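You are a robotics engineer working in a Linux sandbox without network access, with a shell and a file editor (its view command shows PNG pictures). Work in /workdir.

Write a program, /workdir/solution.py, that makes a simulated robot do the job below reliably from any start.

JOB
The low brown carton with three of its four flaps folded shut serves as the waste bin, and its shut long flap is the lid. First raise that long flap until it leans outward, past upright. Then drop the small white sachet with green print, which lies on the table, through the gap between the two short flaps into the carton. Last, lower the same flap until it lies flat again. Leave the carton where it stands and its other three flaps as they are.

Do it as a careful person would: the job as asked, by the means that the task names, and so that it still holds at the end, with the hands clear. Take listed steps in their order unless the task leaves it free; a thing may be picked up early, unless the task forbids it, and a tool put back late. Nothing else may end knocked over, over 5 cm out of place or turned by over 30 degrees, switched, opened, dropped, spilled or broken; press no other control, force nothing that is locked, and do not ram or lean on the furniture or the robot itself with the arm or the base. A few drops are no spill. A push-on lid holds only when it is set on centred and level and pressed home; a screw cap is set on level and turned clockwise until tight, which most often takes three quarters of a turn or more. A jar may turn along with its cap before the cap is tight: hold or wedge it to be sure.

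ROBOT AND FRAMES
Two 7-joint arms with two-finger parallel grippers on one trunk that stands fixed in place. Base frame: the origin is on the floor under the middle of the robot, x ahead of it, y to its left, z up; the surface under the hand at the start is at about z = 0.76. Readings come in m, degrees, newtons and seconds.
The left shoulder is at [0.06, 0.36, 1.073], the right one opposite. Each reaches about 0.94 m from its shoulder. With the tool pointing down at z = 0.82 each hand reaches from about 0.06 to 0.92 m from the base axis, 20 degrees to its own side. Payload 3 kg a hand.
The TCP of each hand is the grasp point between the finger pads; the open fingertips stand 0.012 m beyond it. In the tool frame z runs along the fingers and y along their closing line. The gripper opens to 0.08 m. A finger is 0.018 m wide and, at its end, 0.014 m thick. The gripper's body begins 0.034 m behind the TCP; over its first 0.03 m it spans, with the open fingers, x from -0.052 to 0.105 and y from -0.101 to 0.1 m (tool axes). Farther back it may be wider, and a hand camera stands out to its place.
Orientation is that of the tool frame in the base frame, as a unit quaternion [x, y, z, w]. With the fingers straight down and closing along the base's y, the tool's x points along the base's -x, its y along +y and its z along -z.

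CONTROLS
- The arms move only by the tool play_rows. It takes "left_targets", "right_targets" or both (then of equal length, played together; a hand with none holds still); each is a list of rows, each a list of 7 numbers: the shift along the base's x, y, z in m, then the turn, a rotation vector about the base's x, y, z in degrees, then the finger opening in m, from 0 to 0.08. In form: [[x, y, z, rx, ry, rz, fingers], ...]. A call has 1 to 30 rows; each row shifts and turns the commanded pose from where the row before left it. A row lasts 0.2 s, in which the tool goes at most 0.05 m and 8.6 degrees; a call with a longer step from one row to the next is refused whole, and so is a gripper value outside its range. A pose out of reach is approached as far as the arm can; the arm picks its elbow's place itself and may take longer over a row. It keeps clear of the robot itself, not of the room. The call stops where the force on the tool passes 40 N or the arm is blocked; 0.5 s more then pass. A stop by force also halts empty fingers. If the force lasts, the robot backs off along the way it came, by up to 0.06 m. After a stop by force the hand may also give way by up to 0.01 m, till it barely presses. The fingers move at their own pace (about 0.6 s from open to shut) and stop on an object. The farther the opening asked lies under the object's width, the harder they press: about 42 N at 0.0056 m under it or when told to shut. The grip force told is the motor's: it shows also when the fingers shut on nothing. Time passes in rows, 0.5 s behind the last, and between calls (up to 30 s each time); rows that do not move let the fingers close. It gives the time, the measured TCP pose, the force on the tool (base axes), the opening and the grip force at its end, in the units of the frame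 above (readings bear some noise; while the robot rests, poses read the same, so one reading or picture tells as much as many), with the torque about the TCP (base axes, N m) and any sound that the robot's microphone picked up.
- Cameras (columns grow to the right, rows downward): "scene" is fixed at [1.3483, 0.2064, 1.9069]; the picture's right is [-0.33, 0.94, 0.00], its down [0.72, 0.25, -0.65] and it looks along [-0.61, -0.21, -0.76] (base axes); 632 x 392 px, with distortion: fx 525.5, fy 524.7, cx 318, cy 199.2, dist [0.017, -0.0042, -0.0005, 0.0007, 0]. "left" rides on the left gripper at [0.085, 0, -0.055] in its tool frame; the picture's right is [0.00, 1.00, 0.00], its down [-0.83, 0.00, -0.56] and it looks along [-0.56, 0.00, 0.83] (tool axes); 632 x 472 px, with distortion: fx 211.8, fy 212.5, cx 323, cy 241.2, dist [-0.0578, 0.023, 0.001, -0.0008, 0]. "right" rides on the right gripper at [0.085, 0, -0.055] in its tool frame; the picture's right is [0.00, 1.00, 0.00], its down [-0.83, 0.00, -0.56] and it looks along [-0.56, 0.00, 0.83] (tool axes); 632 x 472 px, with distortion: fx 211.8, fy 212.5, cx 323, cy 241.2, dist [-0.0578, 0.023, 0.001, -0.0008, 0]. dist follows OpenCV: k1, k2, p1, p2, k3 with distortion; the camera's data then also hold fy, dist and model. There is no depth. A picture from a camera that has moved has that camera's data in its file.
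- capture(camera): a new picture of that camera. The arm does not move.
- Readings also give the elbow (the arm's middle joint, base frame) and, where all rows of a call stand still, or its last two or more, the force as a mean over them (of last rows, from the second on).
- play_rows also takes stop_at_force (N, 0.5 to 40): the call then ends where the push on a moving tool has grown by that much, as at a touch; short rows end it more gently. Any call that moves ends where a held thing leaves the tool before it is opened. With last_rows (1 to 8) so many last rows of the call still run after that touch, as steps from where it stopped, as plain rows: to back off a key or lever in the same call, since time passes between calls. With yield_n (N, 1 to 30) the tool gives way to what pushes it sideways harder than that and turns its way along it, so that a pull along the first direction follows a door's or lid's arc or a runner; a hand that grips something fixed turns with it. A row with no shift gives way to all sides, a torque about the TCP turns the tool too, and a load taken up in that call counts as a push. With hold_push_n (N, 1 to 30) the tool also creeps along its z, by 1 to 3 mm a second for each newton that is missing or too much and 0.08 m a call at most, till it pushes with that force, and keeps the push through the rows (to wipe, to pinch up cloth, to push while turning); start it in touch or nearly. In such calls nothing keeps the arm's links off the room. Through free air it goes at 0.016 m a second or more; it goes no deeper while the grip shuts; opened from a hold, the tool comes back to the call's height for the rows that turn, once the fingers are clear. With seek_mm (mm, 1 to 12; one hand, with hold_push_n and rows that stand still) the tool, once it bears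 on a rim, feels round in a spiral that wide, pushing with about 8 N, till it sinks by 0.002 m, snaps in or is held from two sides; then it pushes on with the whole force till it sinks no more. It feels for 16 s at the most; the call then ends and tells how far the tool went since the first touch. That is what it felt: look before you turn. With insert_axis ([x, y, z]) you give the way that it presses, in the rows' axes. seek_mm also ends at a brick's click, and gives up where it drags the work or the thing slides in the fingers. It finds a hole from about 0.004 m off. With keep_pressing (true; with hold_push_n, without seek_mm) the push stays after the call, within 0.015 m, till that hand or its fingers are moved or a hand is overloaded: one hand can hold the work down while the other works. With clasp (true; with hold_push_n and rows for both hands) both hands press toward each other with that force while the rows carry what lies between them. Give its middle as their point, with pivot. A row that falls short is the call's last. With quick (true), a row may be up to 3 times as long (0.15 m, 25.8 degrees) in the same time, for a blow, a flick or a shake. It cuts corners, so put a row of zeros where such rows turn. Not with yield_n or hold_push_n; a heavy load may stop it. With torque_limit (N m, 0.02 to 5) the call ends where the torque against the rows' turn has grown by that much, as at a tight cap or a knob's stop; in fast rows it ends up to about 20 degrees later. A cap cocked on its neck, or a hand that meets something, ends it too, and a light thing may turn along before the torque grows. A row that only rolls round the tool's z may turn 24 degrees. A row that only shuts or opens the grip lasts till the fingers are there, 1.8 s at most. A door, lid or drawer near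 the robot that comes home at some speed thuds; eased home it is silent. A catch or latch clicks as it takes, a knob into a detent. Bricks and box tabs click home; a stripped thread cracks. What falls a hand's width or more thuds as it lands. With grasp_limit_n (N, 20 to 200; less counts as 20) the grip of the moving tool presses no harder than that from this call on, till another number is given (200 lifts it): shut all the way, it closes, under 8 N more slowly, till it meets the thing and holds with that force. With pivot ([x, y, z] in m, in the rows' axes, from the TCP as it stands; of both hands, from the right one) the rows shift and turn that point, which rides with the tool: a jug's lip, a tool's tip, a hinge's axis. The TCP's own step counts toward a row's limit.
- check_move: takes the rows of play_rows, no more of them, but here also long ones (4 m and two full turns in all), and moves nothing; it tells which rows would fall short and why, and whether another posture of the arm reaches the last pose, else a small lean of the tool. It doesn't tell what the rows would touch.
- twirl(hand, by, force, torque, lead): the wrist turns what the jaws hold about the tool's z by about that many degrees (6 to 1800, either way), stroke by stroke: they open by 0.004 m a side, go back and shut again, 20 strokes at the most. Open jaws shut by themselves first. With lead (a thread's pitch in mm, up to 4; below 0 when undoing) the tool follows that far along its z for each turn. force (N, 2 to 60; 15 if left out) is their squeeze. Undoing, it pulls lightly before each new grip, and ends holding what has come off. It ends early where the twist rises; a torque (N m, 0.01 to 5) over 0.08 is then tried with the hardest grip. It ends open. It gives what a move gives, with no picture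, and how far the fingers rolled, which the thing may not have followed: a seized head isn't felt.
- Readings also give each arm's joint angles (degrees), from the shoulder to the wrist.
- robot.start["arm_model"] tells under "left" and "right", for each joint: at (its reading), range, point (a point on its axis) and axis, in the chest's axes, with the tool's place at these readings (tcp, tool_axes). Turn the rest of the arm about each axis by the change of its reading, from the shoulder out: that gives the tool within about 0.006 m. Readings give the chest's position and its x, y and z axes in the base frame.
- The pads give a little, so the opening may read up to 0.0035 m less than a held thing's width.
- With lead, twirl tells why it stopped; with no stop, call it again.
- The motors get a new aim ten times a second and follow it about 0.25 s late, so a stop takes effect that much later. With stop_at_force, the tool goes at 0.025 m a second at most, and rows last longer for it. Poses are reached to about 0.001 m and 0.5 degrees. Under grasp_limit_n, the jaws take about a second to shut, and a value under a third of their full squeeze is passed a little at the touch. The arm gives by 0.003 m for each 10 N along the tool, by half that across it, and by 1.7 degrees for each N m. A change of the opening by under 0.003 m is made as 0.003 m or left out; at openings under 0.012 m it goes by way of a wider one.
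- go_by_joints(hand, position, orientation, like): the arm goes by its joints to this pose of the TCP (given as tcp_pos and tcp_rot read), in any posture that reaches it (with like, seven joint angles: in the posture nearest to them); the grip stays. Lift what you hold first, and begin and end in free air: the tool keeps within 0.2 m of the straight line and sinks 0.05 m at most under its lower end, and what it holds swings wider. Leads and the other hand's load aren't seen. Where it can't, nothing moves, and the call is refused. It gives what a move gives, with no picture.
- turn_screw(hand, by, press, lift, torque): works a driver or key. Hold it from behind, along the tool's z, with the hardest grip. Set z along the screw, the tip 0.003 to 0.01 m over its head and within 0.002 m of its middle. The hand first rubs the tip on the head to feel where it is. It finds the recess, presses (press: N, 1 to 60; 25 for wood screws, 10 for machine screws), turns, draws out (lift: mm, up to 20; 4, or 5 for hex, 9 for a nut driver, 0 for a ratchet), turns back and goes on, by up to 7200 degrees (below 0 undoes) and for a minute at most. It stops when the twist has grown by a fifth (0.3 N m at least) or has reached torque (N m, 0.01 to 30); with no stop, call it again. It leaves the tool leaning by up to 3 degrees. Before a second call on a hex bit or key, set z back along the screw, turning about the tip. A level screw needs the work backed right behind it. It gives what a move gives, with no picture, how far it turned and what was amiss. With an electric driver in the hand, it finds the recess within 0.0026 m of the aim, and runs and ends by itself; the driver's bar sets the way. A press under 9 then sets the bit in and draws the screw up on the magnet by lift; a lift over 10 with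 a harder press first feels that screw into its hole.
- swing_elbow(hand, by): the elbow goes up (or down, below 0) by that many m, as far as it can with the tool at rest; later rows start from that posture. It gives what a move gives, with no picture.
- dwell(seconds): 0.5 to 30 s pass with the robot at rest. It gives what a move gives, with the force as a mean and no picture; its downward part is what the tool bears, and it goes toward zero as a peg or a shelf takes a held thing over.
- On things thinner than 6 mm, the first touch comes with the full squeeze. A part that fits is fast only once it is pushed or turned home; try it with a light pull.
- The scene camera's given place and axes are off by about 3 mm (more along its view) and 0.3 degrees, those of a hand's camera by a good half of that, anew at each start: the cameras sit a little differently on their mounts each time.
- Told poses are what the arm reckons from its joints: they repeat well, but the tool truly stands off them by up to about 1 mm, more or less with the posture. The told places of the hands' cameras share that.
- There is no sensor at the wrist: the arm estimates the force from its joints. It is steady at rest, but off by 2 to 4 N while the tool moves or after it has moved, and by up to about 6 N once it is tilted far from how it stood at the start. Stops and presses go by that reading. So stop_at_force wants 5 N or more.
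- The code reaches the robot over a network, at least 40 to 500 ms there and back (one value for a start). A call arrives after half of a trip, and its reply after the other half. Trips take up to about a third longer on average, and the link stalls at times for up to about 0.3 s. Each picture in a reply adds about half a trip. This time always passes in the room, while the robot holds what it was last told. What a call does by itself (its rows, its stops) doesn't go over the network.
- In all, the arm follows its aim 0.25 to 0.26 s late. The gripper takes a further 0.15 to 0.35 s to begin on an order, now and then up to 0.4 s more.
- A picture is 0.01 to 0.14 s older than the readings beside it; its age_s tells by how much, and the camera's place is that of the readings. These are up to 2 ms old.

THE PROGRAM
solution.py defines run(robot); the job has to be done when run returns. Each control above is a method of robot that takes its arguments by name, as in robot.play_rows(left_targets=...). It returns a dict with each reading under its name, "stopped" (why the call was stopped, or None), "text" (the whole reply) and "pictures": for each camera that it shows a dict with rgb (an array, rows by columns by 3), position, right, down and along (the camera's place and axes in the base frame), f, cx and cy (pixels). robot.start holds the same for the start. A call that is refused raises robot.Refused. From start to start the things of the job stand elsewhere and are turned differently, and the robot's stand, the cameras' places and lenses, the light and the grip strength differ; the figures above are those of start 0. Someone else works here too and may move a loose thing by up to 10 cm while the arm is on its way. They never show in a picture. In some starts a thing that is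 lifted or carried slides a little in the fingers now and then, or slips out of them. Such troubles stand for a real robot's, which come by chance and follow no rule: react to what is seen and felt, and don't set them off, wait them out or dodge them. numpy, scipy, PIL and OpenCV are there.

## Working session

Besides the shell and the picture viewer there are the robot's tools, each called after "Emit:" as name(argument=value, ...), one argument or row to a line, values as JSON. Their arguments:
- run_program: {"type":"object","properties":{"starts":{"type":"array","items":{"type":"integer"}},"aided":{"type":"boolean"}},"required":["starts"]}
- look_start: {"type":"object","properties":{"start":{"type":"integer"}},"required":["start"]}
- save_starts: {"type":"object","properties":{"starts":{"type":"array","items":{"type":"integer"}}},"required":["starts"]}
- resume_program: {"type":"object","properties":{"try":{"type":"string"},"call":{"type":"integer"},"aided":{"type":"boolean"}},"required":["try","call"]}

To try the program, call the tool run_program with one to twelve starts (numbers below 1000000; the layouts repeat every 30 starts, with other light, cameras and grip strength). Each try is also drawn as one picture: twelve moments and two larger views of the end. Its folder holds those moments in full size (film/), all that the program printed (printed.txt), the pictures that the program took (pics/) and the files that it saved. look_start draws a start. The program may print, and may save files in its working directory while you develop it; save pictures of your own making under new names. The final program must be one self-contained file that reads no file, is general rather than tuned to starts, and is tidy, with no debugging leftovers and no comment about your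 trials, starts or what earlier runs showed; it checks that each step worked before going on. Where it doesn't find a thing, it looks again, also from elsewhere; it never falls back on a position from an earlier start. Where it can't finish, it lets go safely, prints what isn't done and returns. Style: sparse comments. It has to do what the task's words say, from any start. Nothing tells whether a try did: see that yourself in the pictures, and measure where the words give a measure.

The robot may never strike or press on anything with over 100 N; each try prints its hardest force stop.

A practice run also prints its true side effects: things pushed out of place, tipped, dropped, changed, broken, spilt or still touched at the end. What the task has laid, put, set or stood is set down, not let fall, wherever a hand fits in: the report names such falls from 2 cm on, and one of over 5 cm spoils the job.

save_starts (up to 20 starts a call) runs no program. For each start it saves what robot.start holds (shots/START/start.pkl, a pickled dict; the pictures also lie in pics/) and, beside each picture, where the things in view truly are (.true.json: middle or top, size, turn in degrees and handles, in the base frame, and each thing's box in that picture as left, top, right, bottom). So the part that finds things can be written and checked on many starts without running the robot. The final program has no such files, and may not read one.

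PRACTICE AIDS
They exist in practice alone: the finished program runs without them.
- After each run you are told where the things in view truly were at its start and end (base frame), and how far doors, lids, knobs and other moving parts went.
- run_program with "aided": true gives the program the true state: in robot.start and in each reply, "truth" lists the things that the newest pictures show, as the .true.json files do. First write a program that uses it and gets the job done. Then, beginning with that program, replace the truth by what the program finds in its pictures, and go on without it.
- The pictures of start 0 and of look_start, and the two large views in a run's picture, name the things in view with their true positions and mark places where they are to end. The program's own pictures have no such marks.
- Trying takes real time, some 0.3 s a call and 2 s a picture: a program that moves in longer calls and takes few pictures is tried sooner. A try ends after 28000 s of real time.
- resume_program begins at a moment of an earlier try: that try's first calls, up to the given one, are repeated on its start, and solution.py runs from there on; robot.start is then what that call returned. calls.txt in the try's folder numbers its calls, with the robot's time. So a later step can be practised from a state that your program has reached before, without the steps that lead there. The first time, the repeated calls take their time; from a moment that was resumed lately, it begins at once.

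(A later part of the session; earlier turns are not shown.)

```bash
cd /workdir; ls; ls runs | tail -30; wc -l dev/p*.py dev/tail.py; cat dev/build.sh; echo; cat runs/008_start22/log.txt | head -60
```

```text
__pycache__
dev
mont.py
pics
runs
shots
solution.py
start0
summ.py
v
003_start17
004_start0
005_start0
006_start0
006_start2
007_start13
007_start17
007_start18
007_start25
007_start3
007_start6
008_start1
008_start13
008_start18
008_start21
008_start22
008_start3
008_start4
008_start5
   99 dev/p0_head.py
  226 dev/p1_vision.py
   86 dev/p2_sachet.py
  248 dev/p3_arm.py
   96 dev/p4_plan.py
  282 dev/p5_job.py
   54 dev/tail.py
 1091 total
#!/bin/bash
cd /workdir/dev
cat p0_head.py p1_vision.py p2_sachet.py p3_arm.py p4_plan.py p5_job.py > /workdir/solution.py
if [ "$1" != final ]; then cat tail.py >> /workdir/solution.py; fi
python3 -m py_compile /workdir/solution.py && wc -l /workdir/solution.py

> find_sachet
   #1 l t6.5 n12 [0.4206, 0.4191, 1.2199] F[1.0, -0.3, 1.4] o0.0799 J[18, -38, -20, 130, -12, 86, -87]  
   #2 r t9.6 n12 [0.4199, -0.4195, 1.2199] F[-1.3, -0.3, 0.0] o0.0799 J[17, -38, -19, 130, -11, 86, -88]  
  locate_carton True 0.6049 -0.1078 0.7 lid -90.0    TRUE [0.603, -0.105, 0.833] -89.0 lid -90.0 sachet [0.801, 0.092, 0.763]
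  survey False 0.6049 -0.1078 0.7 lid -90.0    TRUE [0.603, -0.105, 0.833] -89.0 lid -90.0 sachet [0.801, 0.092, 0.763]
  spot [0.81  0.091 0.76 ] yaw 176 [0.063 0.049] 1.25     TRUE [0.603, -0.105, 0.833] -89.0 lid -90.0 sachet [0.801, 0.092, 0.763]
> pick
> close_in
Setback: no clear way for the left hand
> recover
  locate_carton True 0.6051 -0.1078 0.6 lid -90.0    TRUE [0.603, -0.105, 0.833] -89.0 lid -90.0 sachet [0.801, 0.092, 0.763]
  survey False 0.6051 -0.1078 0.6 lid -90.0    TRUE [0.603, -0.105, 0.833] -89.0 lid -90.0 sachet [0.801, 0.092, 0.763]
> find_sachet
  locate_carton True 0.6048 -0.1076 0.7 lid -90.0    TRUE [0.603, -0.105, 0.833] -89.0 lid -90.0 sachet [0.801, 0.092, 0.763]
  survey False 0.6048 -0.1076 0.7 lid -90.0    TRUE [0.603, -0.105, 0.833] -89.0 lid -90.0 sachet [0.801, 0.092, 0.763]
  spot [0.81  0.091 0.76 ] yaw 176 [0.063 0.049] 1.25     TRUE [0.603, -0.105, 0.833] -89.0 lid -90.0 sachet [0.801, 0.092, 0.763]
> pick
> close_in
Setback: no clear way for the left hand
> recover
  locate_carton True 0.6050 -0.1078 0.6 lid -90.0    TRUE [0.603, -0.105, 0.833] -89.0 lid -90.0 sachet [0.801, 0.092, 0.763]
  survey False 0.6050 -0.1078 0.6 lid -90.0    TRUE [0.603, -0.105, 0.833] -89.0 lid -90.0 sachet [0.801, 0.092, 0.763]
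> find_sachet
  locate_carton True 0.6065 -0.1075 1.2 lid -90.0    TRUE [0.603, -0.105, 0.833] -89.0 lid -90.0 sachet [0.801, 0.092, 0.763]
  survey False 0.6065 -0.1075 1.2 lid -90.0    TRUE [0.603, -0.105, 0.833] -89.0 lid -90.0 sachet [0.801, 0.092, 0.763]
  spot [0.81  0.091 0.76 ] yaw 176 [0.062 0.049] 1.25     TRUE [0.603, -0.105, 0.833] -89.0 lid -90.0 sachet [0.801, 0.092, 0.763]
> pick
> close_in
Setback: no clear way for the left hand
> recover
  locate_carton True 0.6052 -0.1083 0.6 lid -90.0    TRUE [0.603, -0.105, 0.833] -89.0 lid -90.0 sachet [0.801, 0.092, 0.763]
  survey False 0.6052 -0.1083 0.6 lid -90.0    TRUE [0.603, -0.105, 0.833] -89.0 lid -90.0 sachet [0.801, 0.092, 0.763]
> find_sachet
  locate_carton True 0.6051 -0.1078 0.6 lid -90.0    TRUE [0.603, -0.105, 0.833] -89.0 lid -90.0 sachet [0.801, 0.092, 0.763]
  survey False 0.6051 -0.1078 0.6 lid -90.0    TRUE [0.603, -0.105, 0.833] -89.0 lid -90.0 sachet [0.801, 0.092, 0.763]
  spot [0.81  0.091 0.76 ] yaw 176 [0.063 0.049] 1.25     TRUE [0.603, -0.105, 0.833] -89.0 lid -90.0 sachet [0.801, 0.092, 0.763]
> pick
> close_in
Setback: no clear way for the left hand
> recover
  locate_carton True 0.6051 -0.1078 0.6 lid -90.0    TRUE [0.603, -0.105, 0.833] -89.0 lid -90.0 sachet [0.801, 0.092, 0.763]
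  survey False 0.6051 -0.1078 0.6 lid -90.0    TRUE [0.603, -0.105, 0.833] -89.0 lid -90.0 sachet [0.801, 0.092, 0.763]
> find_sachet
  locate_carton True 0.6050 -0.1078 0.7 lid -90.0    TRUE [0.603, -0.105, 0.833] -89.0 lid -90.0 sachet [0.801, 0.092, 0.763]
  survey False 0.6050 -0.1078 0.7 lid -90.0    TRUE [0.603, -0.105, 0.833] -89.0 lid -90.0 sachet [0.801, 0.092, 0.763]
  spot [0.81  0.091 0.76 ] yaw 176 [0.063 0.049] 1.26     TRUE [0.603, -0.105, 0.833] -89.0 lid -90.0 sachet [0.801, 0.092, 0.763]
> pick
> close_in
Setback: no clear way for the left hand
> recover
  locate_carton True 0.6052 -0.1080 0.5 lid -90.0    TRUE [0.603, -0.105, 0.833] -89.0 lid -90.0 sachet [0.801, 0.092, 0.763]
  survey False 0.6052 -0.1080 0.5 lid -90.0    TRUE [0.603, -0.105, 0.833] -89.0 lid -90.0 sachet [0.801, 0.092, 0.763]
> find_sachet
  locate_carton True 0.6050 -0.1080 0.6 lid -90.0    TRUE [0.603, -0.105, 0.833] -89.0 lid -90.0 sachet [0.801, 0.092, 0.763]
  survey False 0.6050 -0.1080 0.6 lid -90.0    TRUE [0.603, -0.105, 0.833] -89.0 lid -90.0 sachet [0.801, 0.092, 0.763]
  spot [0.81  0.091 0.76 ] yaw 176 [0.063 0.049] 1.25     TRUE [0.603, -0.105, 0.833] -89.0 lid -90.0 sachet [0.801, 0.092, 0.763]
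> pick
> close_in
Setback: no clear way for the left hand
> recover
```

```bash
cd /workdir; cat dev/p0_head.py dev/p3_arm.py
```

```text
"""Raise the carton's lid flap, drop the sachet through the gap, lower the flap again."""
from dataclasses import dataclass, replace

import cv2
import numpy as np
from scipy.optimize import minimize
from scipy.spatial.transform import Rotation

TABLE = 0.76

# Carton frame: u runs toward the lid's hinge, v along it, z is the height above the floor.
HALF_U, HALF_V, HALF_GAP, HALF_FLAP = 0.139, 0.189, 0.05, 0.187
HINGE_U, HINGE_Z, FLAP, CARD = 0.137, 0.912, 0.137, 0.004
SHORT_TOP, LID_TOP = 0.909, 0.914
SHUT, LEANING, RAISED, LOOSE_FLAP = -90.0, 15.0, 30.0, 60.0  # degrees outward from upright

SACHET_THICK = 0.005


class Trouble(Exception):
    """A step did not go as planned."""


def about_z(degrees):
    c, s = np.cos(np.radians(degrees)), np.sin(np.radians(degrees))
    return np.array([[c, -s, 0], [s, c, 0], [0, 0, 1]])


def unit(v):
    return v / np.maximum(np.linalg.norm(v, axis=-1, keepdims=True), 1e-9)


def wrap(degrees, middle=0.0):
    return (degrees - middle + 180) % 360 - 180 + middle


def lattice(*axes):
    return np.stack(np.meshgrid(*axes, indexing="ij"), -1).reshape(-1, len(axes))


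def on_flap(angle, r, v=0.0, out=0.0, side=1):
    """Point of a long flap, r from its hinge and `out` off its middle plane to the outside."""
    c, s = np.cos(np.radians(angle)), np.sin(np.radians(angle))
    parts = side * (HINGE_U + r * s + out * c), v, HINGE_Z + r * c - out * s
    return np.stack(np.broadcast_arrays(*parts), -1)


@dataclass(frozen=True)
class Carton:
    x: float
    y: float
    yaw: float
    lid: float = SHUT

    def world(self, points):
        return np.asarray(points, float) @ about_z(self.yaw).T + [self.x, self.y, 0]

    def local(self, points):
        return (np.asarray(points, float) - [self.x, self.y, 0]) @ about_z(self.yaw)

    def covers(self, points, margin=0.0):
        return (np.abs(self.local(points)[..., :2]) < [HALF_U + margin, HALF_V + margin]).all(-1)

    def shows_through_gap(self, points, eye):
        p, eye = self.local(points), self.local(eye)
        u, v, _ = np.moveaxis(p + (eye - p) * (SHORT_TOP - p[..., 2:]) / (eye[2] - p[..., 2:]), -1, 0)
        return (np.abs(v) < HALF_GAP) & (u > -HINGE_U) & (u < (HINGE_U if self.lid > -45 else 0))

    def boxes(self):
        """Body and long flaps as (middle, axes, half sizes) in the carton's frame."""
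        found = [(np.array([0, 0, (TABLE + SHORT_TOP) / 2]), np.eye(3),
                  np.array([HALF_U, HALF_V, (SHORT_TOP - TABLE) / 2]))]
        for angle, side in ((self.lid, 1), (LOOSE_FLAP, -1)):
            along = on_flap(angle, 1.0, side=side) - on_flap(angle, 0.0, side=side)
            axes = np.array([along, [0, 1, 0], np.cross(along, [0, 1, 0])])
            found.append((on_flap(angle, FLAP / 2, side=side), axes,
                          np.array([FLAP / 2, HALF_V, CARD / 2])))
        return found

    def distance(self, points):
        p, nearest = self.local(points), np.inf
        for middle, axes, half in self.boxes():
            d = np.abs((p - middle) @ axes.T) - half
            d = np.linalg.norm(np.maximum(d, 0), axis=-1) + np.minimum(d.max(-1), 0)
            nearest = np.minimum(nearest, d)
        return nearest

    def hides(self, points, eye):
        p, eye = self.local(points), self.local(eye)
        start = p + 0.008 * unit(eye - p)
        hidden = np.zeros(p.shape[:-1], bool)
        for middle, axes, half in self.boxes():
            a, ray = (start - middle) @ axes.T, (eye - start) @ axes.T + 1e-12
            t0, t1 = (-half + 0.001 - a) / ray, (half - 0.001 - a) / ray
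            near, far = np.minimum(t0, t1).max(-1), np.maximum(t0, t1).min(-1)
            hidden |= (near < far) & (far > 0) & (near < 1)
        return hidden


# A pose is [x, y, z, lean about x, lean about y, yaw]: the downward tool is yawed, then leant.
DOWN = np.diag([-1.0, 1.0, -1.0])
OPEN, TIP, CAMERA = 0.08, 0.012, (0.085, 0, -0.055)
HOVER = 0.008  # fingertips over the ground before they feel for it
LID_DEPTH = 0.025  # how far a finger reaches past the lid's edge
FOLD_LIMIT, STRETCH_LIMIT = 0.235, 0.714  # shoulder to wrist
REST_JOINTS = [0, -36, 0, 130, 0, 85, -96]
HAND_BOXES = [((-0.024, 0.024), (-0.103, 0.103), (-0.126, -0.034)),
              ((-0.052, -0.024), (-0.018, 0.018), (-0.079, -0.043)),
              ((-0.035, 0.035), (-0.095, 0.095), (-0.155, -0.108)),
              ((0.03, 0.08), (-0.005, 0.005), (-0.095, -0.065)),
              ((0.075, 0.112), (-0.015, 0.015), (-0.082, -0.046))]


def box_points(box, spacing=0.013):
    points = lattice(*(np.linspace(lo, hi, int(np.ceil((hi - lo) / spacing)) + 1) for lo, hi in box))
    return points[(np.isclose(points, np.min(box, 1)) | np.isclose(points, np.max(box, 1))).any(1)]


HAND_POINTS = np.vstack([box_points(box) for box in HAND_BOXES]
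                        + [[0.045, 0, -0.105] @ about_z(a) for a in range(0, 360, 15)])


def finger_points(opening, side):
    sections = ((TIP, 0, 0.014), (-0.005, 0, 0.016), (-0.02, 0.006, 0.024), (-0.034, 0.006, 0.027))
    return np.vstack([lattice([-0.01, 0.01], side * (opening / 2 + np.array([inner, outer])), [z])
                      for z, inner, outer in sections])


def tool_axes(poses):
    poses = np.asarray(poses, float)
    lean = Rotation.from_rotvec(poses[..., [3, 4, 5]] * [1, 1, 0], degrees=True)
    turn = Rotation.from_rotvec(poses[..., [3, 4, 5]] * [0, 0, 1], degrees=True)
    return (lean * turn).as_matrix() @ DOWN


def make_pose(at, yaw, tilt=0.0, toward=0.0, point=(0, 0, 0)):
    """Pose that puts a point of the tool at `at`, the fingers pointing `tilt` degrees toward a heading."""
    pose = np.array([*at, *(about_z(toward) @ [0, -tilt, 0])[:2], yaw], float)
    pose[:3] -= tool_axes(pose) @ point
    return pose


def shifted(pose, by):
    return pose + np.array([*by, 0, 0, 0])


def backed(pose, distance):
    return shifted(pose, -distance * tool_axes(pose)[:, 2])


def in_base(poses, points):
    poses = np.asarray(poses, float)
    return poses[..., None, :3] + points @ np.swapaxes(tool_axes(poses), -1, -2)


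def densify(poses, step, turn=8.0):
    path = [poses[0]]
    for a, b in zip(poses[:-1], poses[1:]):
        angle = np.linalg.norm(b[3:5] - a[3:5]) + abs(b[5] - a[5])
        count = max(int(np.ceil(max(np.linalg.norm(b[:3] - a[:3]) / step, angle / turn))), 1)
        path.extend(np.linspace(a, b, count + 1)[1:])


class Arm:
    def __init__(self, robot, name):
        self.robot, self.name, self.side = robot, name, 1 if name == "left" else -1
        model = robot.start["arm_model"][name]
        joints = np.array(model["point"])
        self.shoulder = joints[0] + robot.start["chest position"]
        self.upper, self.fore = np.linalg.norm(joints[3] - joints[0]), np.linalg.norm(joints[4] - joints[3])
        hand = (np.array(model["tcp"]) - joints[4]) @ np.transpose(model["tool_axes"])
        self.offset, self.length = np.hypot(hand[0], hand[1]), hand[2]
        self.roll_range = model["range"][6]
        self.rest = make_pose([0.42, self.side * 0.42, 1.22], -self.side * 90)
        self.aim = OPEN
        self.note(robot.start)

    def note(self, reply):
        axes = Rotation.from_quat(reply[f"{self.name}_tcp_rot"])
        z = axes.as_matrix()[:, 2]
        lean = unit(np.array([z[1], -z[0], 0])) * np.arctan2(np.hypot(z[0], z[1]), -z[2])
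        level = (Rotation.from_rotvec(-lean) * axes).as_matrix() @ DOWN
        yaw = np.degrees(np.arctan2(level[1, 0], level[0, 0]))
        self.pose = self.unwound(np.array([*reply[f"{self.name}_tcp_pos"], *np.degrees(lean[:2]), yaw]))
        self.opening, self.joints = reply[f"{self.name}_opening"], reply[f"{self.name}_joint angles"]

    def heading(self, poses):
        return np.degrees(np.arctan2(poses[..., 1] - self.shoulder[1], poses[..., 0] - self.shoulder[0]))

    def unwound(self, poses):
        """The same poses with their yaw in the range of the last joint."""
        poses = np.array(poses, float)
        poses[..., 5] = wrap(poses[..., 5], self.heading(poses) + self.side * np.mean(self.roll_range))
        return poses

    def posture(self, poses):
        """Elbow, wrist and the wrist's way to the tool axis, with the elbow up."""
        z = tool_axes(poses)[..., 2]
        back = poses[:, :3] - self.length * z
        aim = back - self.shoulder
        for _ in range(4):
            out = unit(aim - z * np.sum(aim * z, -1, keepdims=True))
            wrist = back - self.offset * out
            line = unit(wrist - self.shoulder)
            span = np.minimum(np.linalg.norm(wrist - self.shoulder, axis=-1, keepdims=True), self.upper + self.fore)
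            along = (span ** 2 + self.upper ** 2 - self.fore ** 2) / (2 * span)
            up = unit([0, 0, 1] - line * line[:, 2:])
            elbow = self.shoulder + along * line + np.sqrt(np.maximum(self.upper ** 2 - along ** 2, 0)) * up
            forward = unit(wrist - elbow)
            root = elbow + 0.0825 * unit(up - forward * np.sum(up * forward, -1, keepdims=True))
            aim = back - root
        return elbow, root, wrist, out

    def stretch(self, poses):
        """Shoulder-to-wrist distance of each pose; infinite where the elbow or last joint would be at its stop."""
        _, _, wrist, out = self.posture(poses)
        local = np.einsum("ni,nij->nj", out, tool_axes(poses))
        roll = self.side * wrap(-np.degrees(np.arctan2(local[:, 1], -local[:, 0])), poses[:, 5] - self.heading(poses))
        span = np.linalg.norm(wrist - self.shoulder, axis=-1)
        inside = (roll > self.roll_range[0] + 12) & (roll < self.roll_range[1] - 12)
        return np.where(inside & (span > FOLD_LIMIT), span, np.inf)

    def links(self, poses):
        """Middles and radii of balls that stand for wrist and forearm."""
        _, root, wrist, out = self.posture(poses)
        z = tool_axes(poses)[..., 2]
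        inward, rear = self.side * np.cross(z, out), root - wrist
        balls = [(poses[:, :3] - d * z, 0.046) for d in (0.14, 0.17, 0.21, 0.25)]
        balls += [(wrist + 0.045 * out, 0.048)]
        balls += [(wrist + k * rear + d * inward, radius) for k, d, radius in (
            (0, 0, 0.053), (0, 0.04, 0.055), (0, 0.075, 0.055), (0.15, 0.09, 0.04), (0.3, 0.08, 0.04),
            (0.45, 0.05, 0.05), (0.6, 0, 0.06), (0.8, 0, 0.06), (1, 0, 0.06))]
        return np.stack([middle for middle, _ in balls], 1), np.array([radius for _, radius in balls])

    def link_clearance(self, poses, carton):
        middles, radii = self.links(poses)
        return (carton.distance(middles) - radii).min(-1)

    def body_clearance(self, poses, carton):
        return np.minimum(self.link_clearance(poses, carton), carton.distance(in_base(poses, HAND_POINTS)).min(-1))

    def finger_clearance(self, poses, carton, opening=OPEN):
        points = np.vstack([finger_points(opening, -1), finger_points(opening, 1)])
        return carton.distance(in_base(poses, points)).min(-1)

    def clearance(self, poses, carton):
        return np.minimum(self.body_clearance(poses, carton), self.finger_clearance(poses, carton, self.opening))

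    def outlines(self, camera):
        """Point sets round the parts of this arm that may stand in a camera's view."""
        parts = [finger_points(self.opening, side) * [1.15, 1, 1] for side in (-1, 1)]
        if self.shut():
            parts.append(lattice([-0.04, 0.04], [-0.015, 0.015], [-0.015, 0.02]))
        if camera == self.name:
            return [in_base(self.pose, p) for p in parts + [box_points(HAND_BOXES[0])]]
        parts = [in_base(self.pose, p) for p in parts + [lattice(*box) for box in HAND_BOXES]]
        middles, radii = self.links(self.pose[None])
        ball = unit(lattice(*[[-1, 0, 1]] * 3))
        balls = [m + r * ball for m, r in zip(middles[0], radii)]
        balls += [self.posture(self.pose[None])[0][0] + 0.07 * ball, self.shoulder + 0.07 * ball]
        return parts + [np.vstack(pair) for pair in zip(balls[:-1], balls[1:])]

    def play(self, poses, step=0.04, **options):
        """Follows the poses; returns why the robot stopped, or None."""
        path = densify([self.pose, *poses], step)
        axes = Rotation.from_matrix(tool_axes(path))
        rows = np.column_stack([np.diff(path[:, :3], axis=0), (axes[1:] * axes[:-1].inv()).as_rotvec(degrees=True),
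                                np.full(len(path) - 1, self.aim)])
        for first in range(0, len(rows), 30):
            reply = self.robot.play_rows(**{f"{self.name}_targets": rows[first:first + 30].tolist()}, **options)
            self.note(reply)
            if reply["stopped"]:
                return reply["stopped"]
        return None

    def move(self, poses, step=0.04, **options):
        stopped = self.play(poses, step, **options)
        if stopped:
            raise Trouble(stopped)
        if np.linalg.norm(self.pose[:3] - poses[-1][:3]) > 0.006:
            raise Trouble(f"the {self.name} hand fell short")

    def draw_back(self, distance):
        self.move([backed(self.pose, distance)], step=0.02)

    def feel_for(self, ground):
        """Lowers the fingertips till they bear on something; returns their height over the ground expected."""
        for _ in range(2):
            self.play([shifted(self.pose, [0, 0, ground - self.lowest() - 0.006])], step=0.002, stop_at_force=6)
            if self.lowest() < ground + 0.004:
                break
        return self.lowest() - ground

    def jaws(self, opening):
        self.aim = opening
        self.note(self.robot.play_rows(**{f"{self.name}_targets": [[0, 0, 0, 0, 0, 0, opening]]}, grasp_limit_n=20))

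    def lowest(self):
        return in_base(self.pose, np.vstack([finger_points(self.opening, side) for side in (-1, 1)]))[:, 2].min()

    def shut(self):
        return self.aim < OPEN

    def holds(self):
        return self.shut() and self.opening > 0.001

    def route(self, goal, carton):
        """Shortest of some ways to the goal that stay in reach, clear of the carton and above the clutter."""
        ends = np.array([self.pose, goal])
        needed = min(0.035, self.clearance(ends, carton).min() - 0.003)
        lowest = min(TABLE + 0.14, ends[:, 2].min() - 0.003)
        longest = max(0.705, *(np.minimum(self.stretch(ends), 0.72) + 0.002))
        ways = [[goal]]
        for height, inward in lattice([0.92, 0.98, 1.04, 1.1, 1.16, 1.24], [0, 0.04, 0.1, 0.2]):
            vias = []
            for end in ends:
                via = shifted(end, inward * unit((self.shoulder - end[:3]) * [1, 1, 0]))
                via[2] = max(via[2], height)
                vias.append(via)
            ways += [[vias[0], goal], [vias[1], goal], [*vias, goal]]
        ways.sort(key=lambda way: np.linalg.norm(np.diff([self.pose, *way], axis=0)[:, :3], axis=1).sum())
        for way in ways:
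            path = densify([self.pose, *way], 0.015)
            low = path[path[:, 2] < TABLE + 0.14, None, :2]
            if ((np.linalg.norm(low - ends[:, :2], axis=-1).min(-1, initial=1) < 0.08).all()
                    and path[:, 2].min() > lowest and self.stretch(path[1:]).max() < longest
                    and self.clearance(path, carton).min() > needed):
                return way
        raise Trouble(f"no clear way for the {self.name} hand")

    def travel(self, goal, carton):
        goal = self.unwound(goal)
        way = self.route(goal, carton)
        for pose in way[:-1]:
            self.move([pose])
        self.move([goal])



    def park(self, carton):
        if np.linalg.norm(self.pose[:3] - self.rest[:3]) > 0.01:
            self.travel(self.rest, carton)
        if max(abs(self.joints[0]), abs(self.joints[2])) > 75:
            turn = Rotation.from_matrix(tool_axes(self.rest)).as_quat()
            self.note(self.robot.go_by_joints(hand=self.name, position=self.rest[:3].tolist(),
                                              orientation=turn.tolist(), like=REST_JOINTS))
```

```bash
cd /workdir; cat dev/p4_plan.py
```

```text
def cheapest(arm, poses, cost, carton, margin, back=0.0, fingers=True):
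    """(cost, pose) of the best pose that is in reach and clear, also on its way in; infinite cost if none is."""
    poses = arm.unwound(poses)
    stretch = arm.stretch(poses)
    cost = np.where(stretch < STRETCH_LIMIT, cost + np.clip((stretch - 0.68) / 0.035, 0, 1), np.inf)
    cost[arm.link_clearance(poses, carton) < margin] = np.inf
    best = np.inf, None
    for i in np.argsort(cost):
        if cost[i] >= best[0]:
            break
        way = np.array([backed(poses[i], d) for d in np.linspace(0, back, 5)])
        room = arm.body_clearance(way, carton).min()
        if fingers:
            room = min(room, arm.finger_clearance(way, carton).min())
        total = cost[i] + 2 * max(1 - room / 0.025, 0) ** 2
        if room > margin and total < best[0] and arm.stretch(way).max() < STRETCH_LIMIT:
            best = total, poses[i]
    return best


def crowding(poses, clutter):
    """How low, 0 to 1, the hand's body comes over things that lie on the table."""
    corners = in_base(poses, np.vstack([lattice(*box) for box in HAND_BOXES]))
    low = np.clip((TABLE + 0.11 - corners[..., 2]) / 0.09, 0, 1)
    return (low * (clutter.distance(corners) < 0.01)).max(-1)


def plan_grasp(arm, sachet, carton, clutter):
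    """(cost, pose) with the open fingertips a little above the ground on both sides of the sachet."""
    poses, costs = [], []
    choices = lattice(range(4), range(-20, 21, 10), range(-35, 21, 5), [-0.8, -0.55, -0.3, 0, 0.3, 0.55, 0.8])
    for quarter, skew, tilt, off in choices:
        yaw, lengthwise = sachet.yaw + 90 * quarter + skew, int(quarter) % 2
        at = sachet.at + about_z(yaw) @ [off * sachet.size[lengthwise] / 2, 0, HOVER]
        low_edge = 0.009 * np.clip(tilt / 10, -1, 1), 0, TIP
        poses.append(make_pose(at, yaw, tilt, yaw, low_edge))
        turn = abs(wrap(yaw - arm.pose[5]))
        costs.append(0.4 * lengthwise + abs(skew) / 30 + abs(tilt) / 40 + 4 * off ** 2 + turn / 900)
    return cheapest(arm, poses, np.array(costs) + crowding(poses, clutter), carton, 0.003, back=0.14)


def plan_drop(arm, carton, held):
    """(cost, pose) that brings the point `held` of the tool into the middle of the gap."""
    poses, costs = [], []
    heading = arm.heading(carton.world([0, 0, 0]))
    for turn, tilt, z in lattice([-90, 90], range(0, 31, 5), [0.89, 0.90, 0.91]):
        poses.append(make_pose(carton.world([0, 0, z]), carton.yaw + turn, tilt, heading, held))
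        costs.append(0.5 * (turn * arm.side > 0) + tilt / 30 + 20 * (z - 0.89))
    return cheapest(arm, poses, np.array(costs), carton, 0.006, back=0.1, fingers=False)


def plan_look(arm, carton, spot):
    """(cost, pose) in which the hand's camera looks down from a spot."""
    yaws = carton.yaw + np.arange(0, 360, 90)
    poses = [make_pose(spot, yaw, -12, yaw, CAMERA) for yaw in yaws]
    return cheapest(arm, poses, np.abs(wrap(yaws - arm.pose[5])) / 180, carton, 0.015)


def plan_aside(arm, carton, clutter):
    """(cost, pose) just over bare table beside the carton, out of the way of the lid and the other hand."""
    spots = carton.world(lattice(np.arange(-0.1, 0.25, 0.02), arm.side * np.arange(0.32, 0.5, 0.02), [TABLE + 0.004]))
    poses = np.array([make_pose(spot, carton.yaw - arm.side * 90, point=(0, 0, TIP)) for spot in spots])
    way = np.linalg.norm(spots[:, :2] - arm.pose[:2], axis=1)
    cost = 3 * way - 20 * np.minimum(clutter.distance(spots), 0.08) + 2 * crowding(poses, clutter)
    return cheapest(arm, poses, cost, replace(carton, lid=RAISED), 0.03, back=0.2)


def lid_pose(arm, carton, angle, finger, gap=0.0):
    """Pose in which the near (-1) or far (1) finger bears on the lid, or stands `gap` off it.

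    While the finger leans over the lid's edge it carries that edge; beyond, its tip pushes the lid's face.
    """
    tilt = 40 if finger < 0 else np.interp(angle, [SHUT, RAISED], [-5, 23])
    v = 0 if finger < 0 else 0.1 * np.sign(carton.local(arm.shoulder)[1])
    if finger * (angle + tilt) > 0:
        at = on_flap(angle, FLAP, v, finger * CARD / 2)
        point = 0, finger * arm.side * (OPEN / 2 - gap), TIP - LID_DEPTH
    else:
        at = on_flap(angle, FLAP - LID_DEPTH, v, finger * (CARD / 2 + gap))
        point = 0, finger * arm.side * OPEN / 2, TIP
    return make_pose(carton.world(at), carton.yaw - arm.side * 90, tilt, carton.yaw, point)


def swing_angles(carton, finger):
    return np.linspace(carton.lid, RAISED if finger < 0 else SHUT + 5, 25)


def plan_swing(arm, carton, finger):
    """(cost, poses) from above the lid round its hinge: up with the near finger, down with the far one."""
    entry = lid_pose(arm, carton, carton.lid, finger, gap=0.02)
    arc = [lid_pose(arm, carton, angle, finger) for angle in swing_angles(carton, finger)]
    poses = arm.unwound([backed(entry, 0.1), entry, *arc])
    stretch = arm.stretch(poses).max()
    return stretch if stretch < STRETCH_LIMIT else np.inf, poses
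```

```bash
cd /workdir; cat dev/p5_job.py dev/tail.py
```

```text
class Job:
    def __init__(self, robot):
        self.robot = robot
        self.arms = [Arm(robot, "left"), Arm(robot, "right")]
        self.casts = {camera: colour_cast(picture) for camera, picture in robot.start["pictures"].items()}
        self.carton = self.sachet = self.clutter = self.held = None
        self.trail, self.refuted = [], []  # where the sachet has lately been, and where it proved not to be
        self.dropped = False

    def view(self, camera, picture=None):
        picture = picture or self.robot.capture(camera=camera)["pictures"][camera]
        return View(picture, self.casts[camera], [part for arm in self.arms for part in arm.outlines(camera)])

    def holder(self):
        return next((arm for arm in self.arms if arm.shut()), None)

    def best(self, plan, *args):
        """(cost, pose or poses, arm) for the empty hand that does best with a planner."""
        return min(((*plan(arm, *args), arm) for arm in self.arms if not arm.shut()), key=lambda entry: entry[0])

    def park(self, keep=None):
        for arm in self.arms:
            if arm is not keep and not arm.shut():
                arm.park(self.carton)

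    def go(self, arm, pose):
        self.park(keep=arm)
        if arm.shut():
            self.trail.append(pose[:2])
        arm.travel(pose, self.carton)

    def first_look(self):
        views = [self.view(camera, picture) for camera, picture in self.robot.start["pictures"].items()]
        self.carton = find_carton(views, SHUT)
        for yaw, x in ((90, 0.42), (45, 0.55), (135, 0.35)):
            if self.carton:
                return
            for arm in self.arms:
                arm.move([arm.unwound(make_pose([x, arm.rest[1], 1.28], -arm.side * yaw))])
            self.carton = find_carton([self.view(camera) for camera in self.casts], SHUT)
        if not self.carton:
            raise Trouble("the carton is not to be seen")

    def locate_carton(self, views):
        """Updates the carton's pose; tells whether it still stands where it was taken to be."""
        tracked = track_carton(views, self.carton)
        found = tracked or find_carton(views, self.carton.lid)
        if not found:
            raise Trouble("the carton is not to be seen")
        self.carton = found
        return bool(tracked)

    def survey(self):
        """Looks at the carton and its lid with all cameras, the empty hands at rest."""
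        self.park()
        views = [self.view(camera) for camera in self.casts]
        self.locate_carton(views)
        angle = lid_angle(views, self.carton)
        if abs(angle - self.carton.lid) > 10:
            self.carton = replace(self.carton, lid=angle)
        return views

    def outlooks(self):
        """Sets of pictures from one place after another, each with the area to search in it."""
        over_gap = [(0, 0, 1.05), (0, 0.05, 1.05), (0, -0.05, 1.05)]
        around = [(u, side * v, 1.15) for side in (1, -1) for u, v in ((0.3, 0.15), (0.1, 0.3), (-0.2, 0.3), (0.1, 0.55))]
        for spot in (over_gap + [None] if self.dropped else [None] + over_gap) + around:
            if spot is None:
                yield self.survey(), ((self.carton.x, self.carton.y), 0.7, 0.003)
                continue
            spot = self.carton.world(spot)
            cost, pose, arm = self.best(plan_look, self.carton, spot)
            if cost < np.inf:
                self.go(arm, pose)
                yield [self.view(arm.name)], (spot, 0.25, 0.002)

    def credit(self, sachet):
        """How far to believe in a find, by its looks and by where the sachet can have got to."""
        def nearest(places, default):
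            return min((np.linalg.norm(sachet.at[:2] - place[:2]) for place in places), default=default)

        if nearest([arm.shoulder for arm in self.arms], 0) > 0.95 or nearest(self.refuted, 1) < 0.03:
            return 0
        return sachet.score - 1.5 * max(nearest(self.trail, 0) - 0.15, 0)

    def spot(self, views, *area):
        found = [sachet for view in views for sachet in spot_sachets(view, self.carton, *area)]
        return max((sachet for sachet in found if self.credit(sachet) > 0.6), key=self.credit, default=None)

    def find_sachet(self):
        """Searches the table, the carton's top and its inside."""
        for views, area in self.outlooks():
            self.sachet = self.spot(views, *area)
            if self.sachet:
                self.dropped, self.trail = self.sachet.inside, [self.sachet.at]
                self.clutter = Clutter(views, self.carton, self.sachet.at)
                return
        self.trail, self.refuted = [], []
        if not self.dropped:
            raise Trouble("the sachet is not to be seen")

    def swing_lid(self, finger):
        """Carries the lid round its hinge and returns the arm, still at the lid."""
        for _ in range(3):
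            cost, poses, arm = self.best(plan_swing, self.carton, finger)
            if cost == np.inf:
                raise Trouble("the lid is out of reach")
            self.go(arm, poses[0])
            if self.locate_carton([self.view(arm.name), self.view("scene")]):
                break
        else:
            raise Trouble("the carton does not stay in place")
        above, entry, *arc = plan_swing(arm, self.carton, finger)[1]
        arm.move([above, entry], step=0.012, stop_at_force=12)
        try:
            arm.move(arc, step=0.015)
        finally:
            reached = np.linalg.norm(np.array(arc)[:, :3] - arm.pose[:3], axis=1).argmin()
            self.carton = replace(self.carton, lid=swing_angles(self.carton, finger)[reached])
        return arm

    def raise_lid(self):
        self.swing_lid(-1).draw_back(0.1)
        self.survey()
        if self.carton.lid < LEANING:
            raise Trouble("the lid does not lean outward")

    def lower_lid(self):
        arm = self.swing_lid(1)
        height = arm.feel_for(LID_TOP)
        self.carton = replace(self.carton, lid=SHUT)
        arm.draw_back(0.1)
        self.survey()
        if height > 0.006 or self.carton.lid > SHUT:
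            raise Trouble("the lid does not lie flat")

    def look_again(self, arm):
        """Finds the sachet near where it was, with the hand's camera unless that can't see the place."""
        views = [self.view(arm.name), self.view("scene")]
        self.locate_carton(views)
        place = self.sachet.at[None] + [0, 0, SACHET_THICK]
        hidden = self.carton.hides(place, views[0].eye)[0] or not views[0].sees(place)[0]
        sachet = self.spot(views if hidden else views[:1], self.sachet.at, 0.16, 0.0015)
        if not sachet or sachet.inside:
            self.refuted.append(self.sachet.at)
            raise Trouble("the sachet is not where it was")
        self.sachet, self.trail = sachet, [sachet.at]

    def close_in(self):
        """Brings a hand over the sachet, first high, then low, till the plan holds; returns the arm and its grasp."""
        cost, grasp, arm = self.best(plan_grasp, self.sachet, self.carton, self.clutter)
        for look in range(5):
            if cost == np.inf:
                raise Trouble("no room to take the sachet")
            over = backed(grasp, 0.14)
            self.go(arm, over if look else shifted(over, [0, 0, max(1.03 - over[2], 0)]))
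            self.look_again(arm)
            before = grasp
            cost, grasp = plan_grasp(arm, self.sachet, self.carton, self.clutter)
            if look and cost < np.inf and np.all(np.abs(grasp - before) < [0.025, 0.025, 0.025, 12, 12, 25]):
                return arm, grasp
        raise Trouble("the sachet does not stay in place")

    def pick(self):
        arm, grasp = self.close_in()
        arm.move([backed(grasp, 0.14), backed(grasp, 0.05)], step=0.02, stop_at_force=12)
        seen = self.spot([self.view(arm.name)], self.sachet.at, 0.16, 0.0015)
        if seen and np.linalg.norm(seen.at - self.sachet.at) > 0.01:
            raise Trouble("the sachet has moved")
        arm.move([grasp], step=0.01, stop_at_force=12)
        if arm.feel_for(self.sachet.at[2]) > 0.008:
            raise Trouble("something is under the fingers")
        arm.move([shifted(arm.pose, [0, 0, 0.001])])
        self.held = (self.sachet.at - arm.pose[:3]) @ tool_axes(arm.pose) * [1, 0, 0]
        arm.jaws(0.0)
        arm.draw_back(0.14)
        if not arm.holds():
            raise Trouble("the sachet is not firmly in the fingers")

    def hold_aside(self, arm):
        cost, pose = plan_aside(arm, self.carton, self.clutter)
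        if cost == np.inf:
            raise Trouble("no room beside the carton")
        self.go(arm, backed(pose, 0.2))
        return pose

    def set_down(self, arm):
        arm.play([self.hold_aside(arm)], step=0.01, stop_at_force=10)
        arm.jaws(OPEN)
        arm.draw_back(0.14)

    def drop(self, arm):
        for _ in range(3):
            cost, pose = plan_drop(arm, self.carton, self.held)
            if cost == np.inf:
                raise Trouble("the gap is out of reach")
            self.go(arm, backed(pose, 0.14))
            if self.locate_carton([self.view(arm.name), self.view("scene")]):
                break
        else:
            raise Trouble("the carton does not stay in place")
        pose = plan_drop(arm, self.carton, self.held)[1]
        arm.move([backed(pose, 0.1), pose], step=0.02, stop_at_force=12)
        self.dropped = arm.holds()
        arm.jaws(OPEN)
        self.robot.dwell(seconds=1)
        arm.draw_back(0.12)

    def lid_in_the_way(self):
        """Whether the sachet had better be taken up with the lid down."""
        shut, raised = (self.best(plan_grasp, self.sachet, replace(self.carton, lid=lid), self.clutter)[0]
                        for lid in (SHUT, max(self.carton.lid, RAISED)))
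        return raised > shut + (0.3 if self.carton.lid == SHUT else 2.0)

    def deliver(self):
        """Raises the lid and drops the sachet into the gap, from whatever state they are in."""
        if not self.holder() and self.lid_in_the_way():
            if self.carton.lid > SHUT:
                self.lower_lid()
            self.pick()
        if self.carton.lid < LEANING:
            if self.holder() and self.best(plan_swing, self.carton, -1)[0] == np.inf:
                self.set_down(self.holder())
                self.find_sachet()
            elif self.holder():
                self.hold_aside(self.holder())
            self.raise_lid()
        if not self.holder():
            self.pick()
        self.drop(self.holder())

    def work(self):
        if not self.carton:
            self.first_look()
        for _ in range(4):
            if not self.holder() and not (self.sachet and self.sachet.inside):
                self.find_sachet()
            if self.dropped:
                return self.lower_lid()
            self.deliver()
        raise Trouble("the sachet does not get into the carton")

    def recover(self):
        """Draws the hands back from whatever they were at and takes stock."""
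        for arm in self.arms:
            arm.note(self.robot.dwell(seconds=0.5))
            if arm.pose[2] < (0.9 if arm.shut() else 1.1):
                arm.play([backed(arm.pose, 0.1)], step=0.02, stop_at_force=15)
        # Jaws that read as empty may still pinch a thin edge, so they open only just over the table.
        if self.holder() and not self.holder().holds():
            self.set_down(self.holder())
        if self.carton:
            self.survey()

    def let_go(self):
        if self.holder():
            self.set_down(self.holder())
        if self.carton:
            self.park()


def run(robot):
    job = Job(robot)

    def attempt(*steps):
        try:
            for step in steps:
                step()
            return True
        except (Trouble, robot.Refused) as trouble:
            print("Setback:", trouble)
            return False

    if attempt(job.work) or any(attempt(job.recover, job.work) for _ in range(9)):
        if not job.sachet:
            print("The sachet was let go in the gap, but could not be seen inside the carton.")
        return
    attempt(job.recover)
    attempt(job.let_go)
    print("Not done:", "the lid is not flat." if job.dropped else "the sachet is not in the carton.")


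# ---- development logging ----
import pickle as _pickle, builtins as _b
np.set_printoptions(precision=3, suppress=True, linewidth=250)
_T, _L, _V, _N = {}, [], [], [0]
def _log(*a): _L.append(" ".join(str(x) for x in a))
def print(*a):
    _log(*a); _b.print(*[str(x)[:110] for x in a])
def _truth(reply):
    for t in reply.get("truth", []) or []:
        _T[t["name"]] = t
def _g(n, k): return _T.get(n, {}).get(k)
def _state():
    if not _T: return ""
    return f"   TRUE {_g('small stock carton','centre')} {_g('small stock carton','yaw')} lid {_g('small stock carton back flap','now')} sachet {_g('fennel sachet','centre')}"
class _Spy:
    def __init__(self, robot):
        self._r, self.start, self.Refused = robot, robot.start, robot.Refused
        _truth(robot.start)
    def __getattr__(self, name):
        def call(**kw):
            reply = getattr(self._r, name)(**kw)
            _truth(reply); _N[0] += 1
            if name in ("play_rows", "go_by_joints"):
                h = kw.get("hand") or ("left" if "left_targets" in kw else "right")
                _log(f"   #{_N[0]} {h[0]} t{reply['clock']} n{len(kw.get(h+'_targets', []))} {reply[h+'_tcp_pos']} F{reply[h+'_contact_force']} o{reply[h+'_opening']} J{[round(j) for j in reply[h+'_joint angles']]}", (reply["stopped"] or "").replace("the force on the tool changed by as much as was asked", "touch")[:120].split(";")[0], [l for l in reply["text"].split("\n") if "sound" in l or "heard" in l] or "")
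            return reply
        return call
def _s(s): return s and f"{s.at} yaw {s.yaw:.0f} {s.size} {s.score:.2f} {'inside' if s.inside else ''}"
def _wrap(cls, name):
    f = getattr(cls, name)
    def g(self, *a, **k):
        if name not in ("locate_carton", "survey", "feel_for", "view", "look_again", "spot"): _log(">", name)
        r = f(self, *a, **k)
        if name in ("locate_carton", "survey"):
            c = self.carton; _log(f"  {name} {r is True} {c.x:.4f} {c.y:.4f} {c.yaw:.1f} lid {c.lid}", _state())
        if name == "view": _V.append(dict(n=_N[0], camera=a[0], picture={k: v for k, v in r.picture.items()}, free=r.free > 0, cast=self.casts[a[0]], truth=dict(_T), carton=self.carton and (self.carton.x, self.carton.y, self.carton.yaw, self.carton.lid)))
        if name == "feel_for": _log("  touch %.4f" % r)
        if name == "spot": _log("  spot", _s(r), _state())
        if name == "close_in": _log("  grasp", r[0].name, r[1], "clear %.3f" % r[0].clearance(r[1][None], self.carton)[0])
        return r
    setattr(cls, name, g)
for _n in "view spot locate_carton survey find_sachet raise_lid lower_lid close_in pick hold_aside set_down drop recover let_go".split():
    _wrap(Job, _n)
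_wrap(Arm, "feel_for")
_run = run
def run(robot):
    try:
        _run(_Spy(robot))
    finally:
        _log("END", _state())
        open("log.txt", "w").write("\n".join(_L) + "\n")
        if _T: _pickle.dump(_V, open("views.pkl", "wb"))
```

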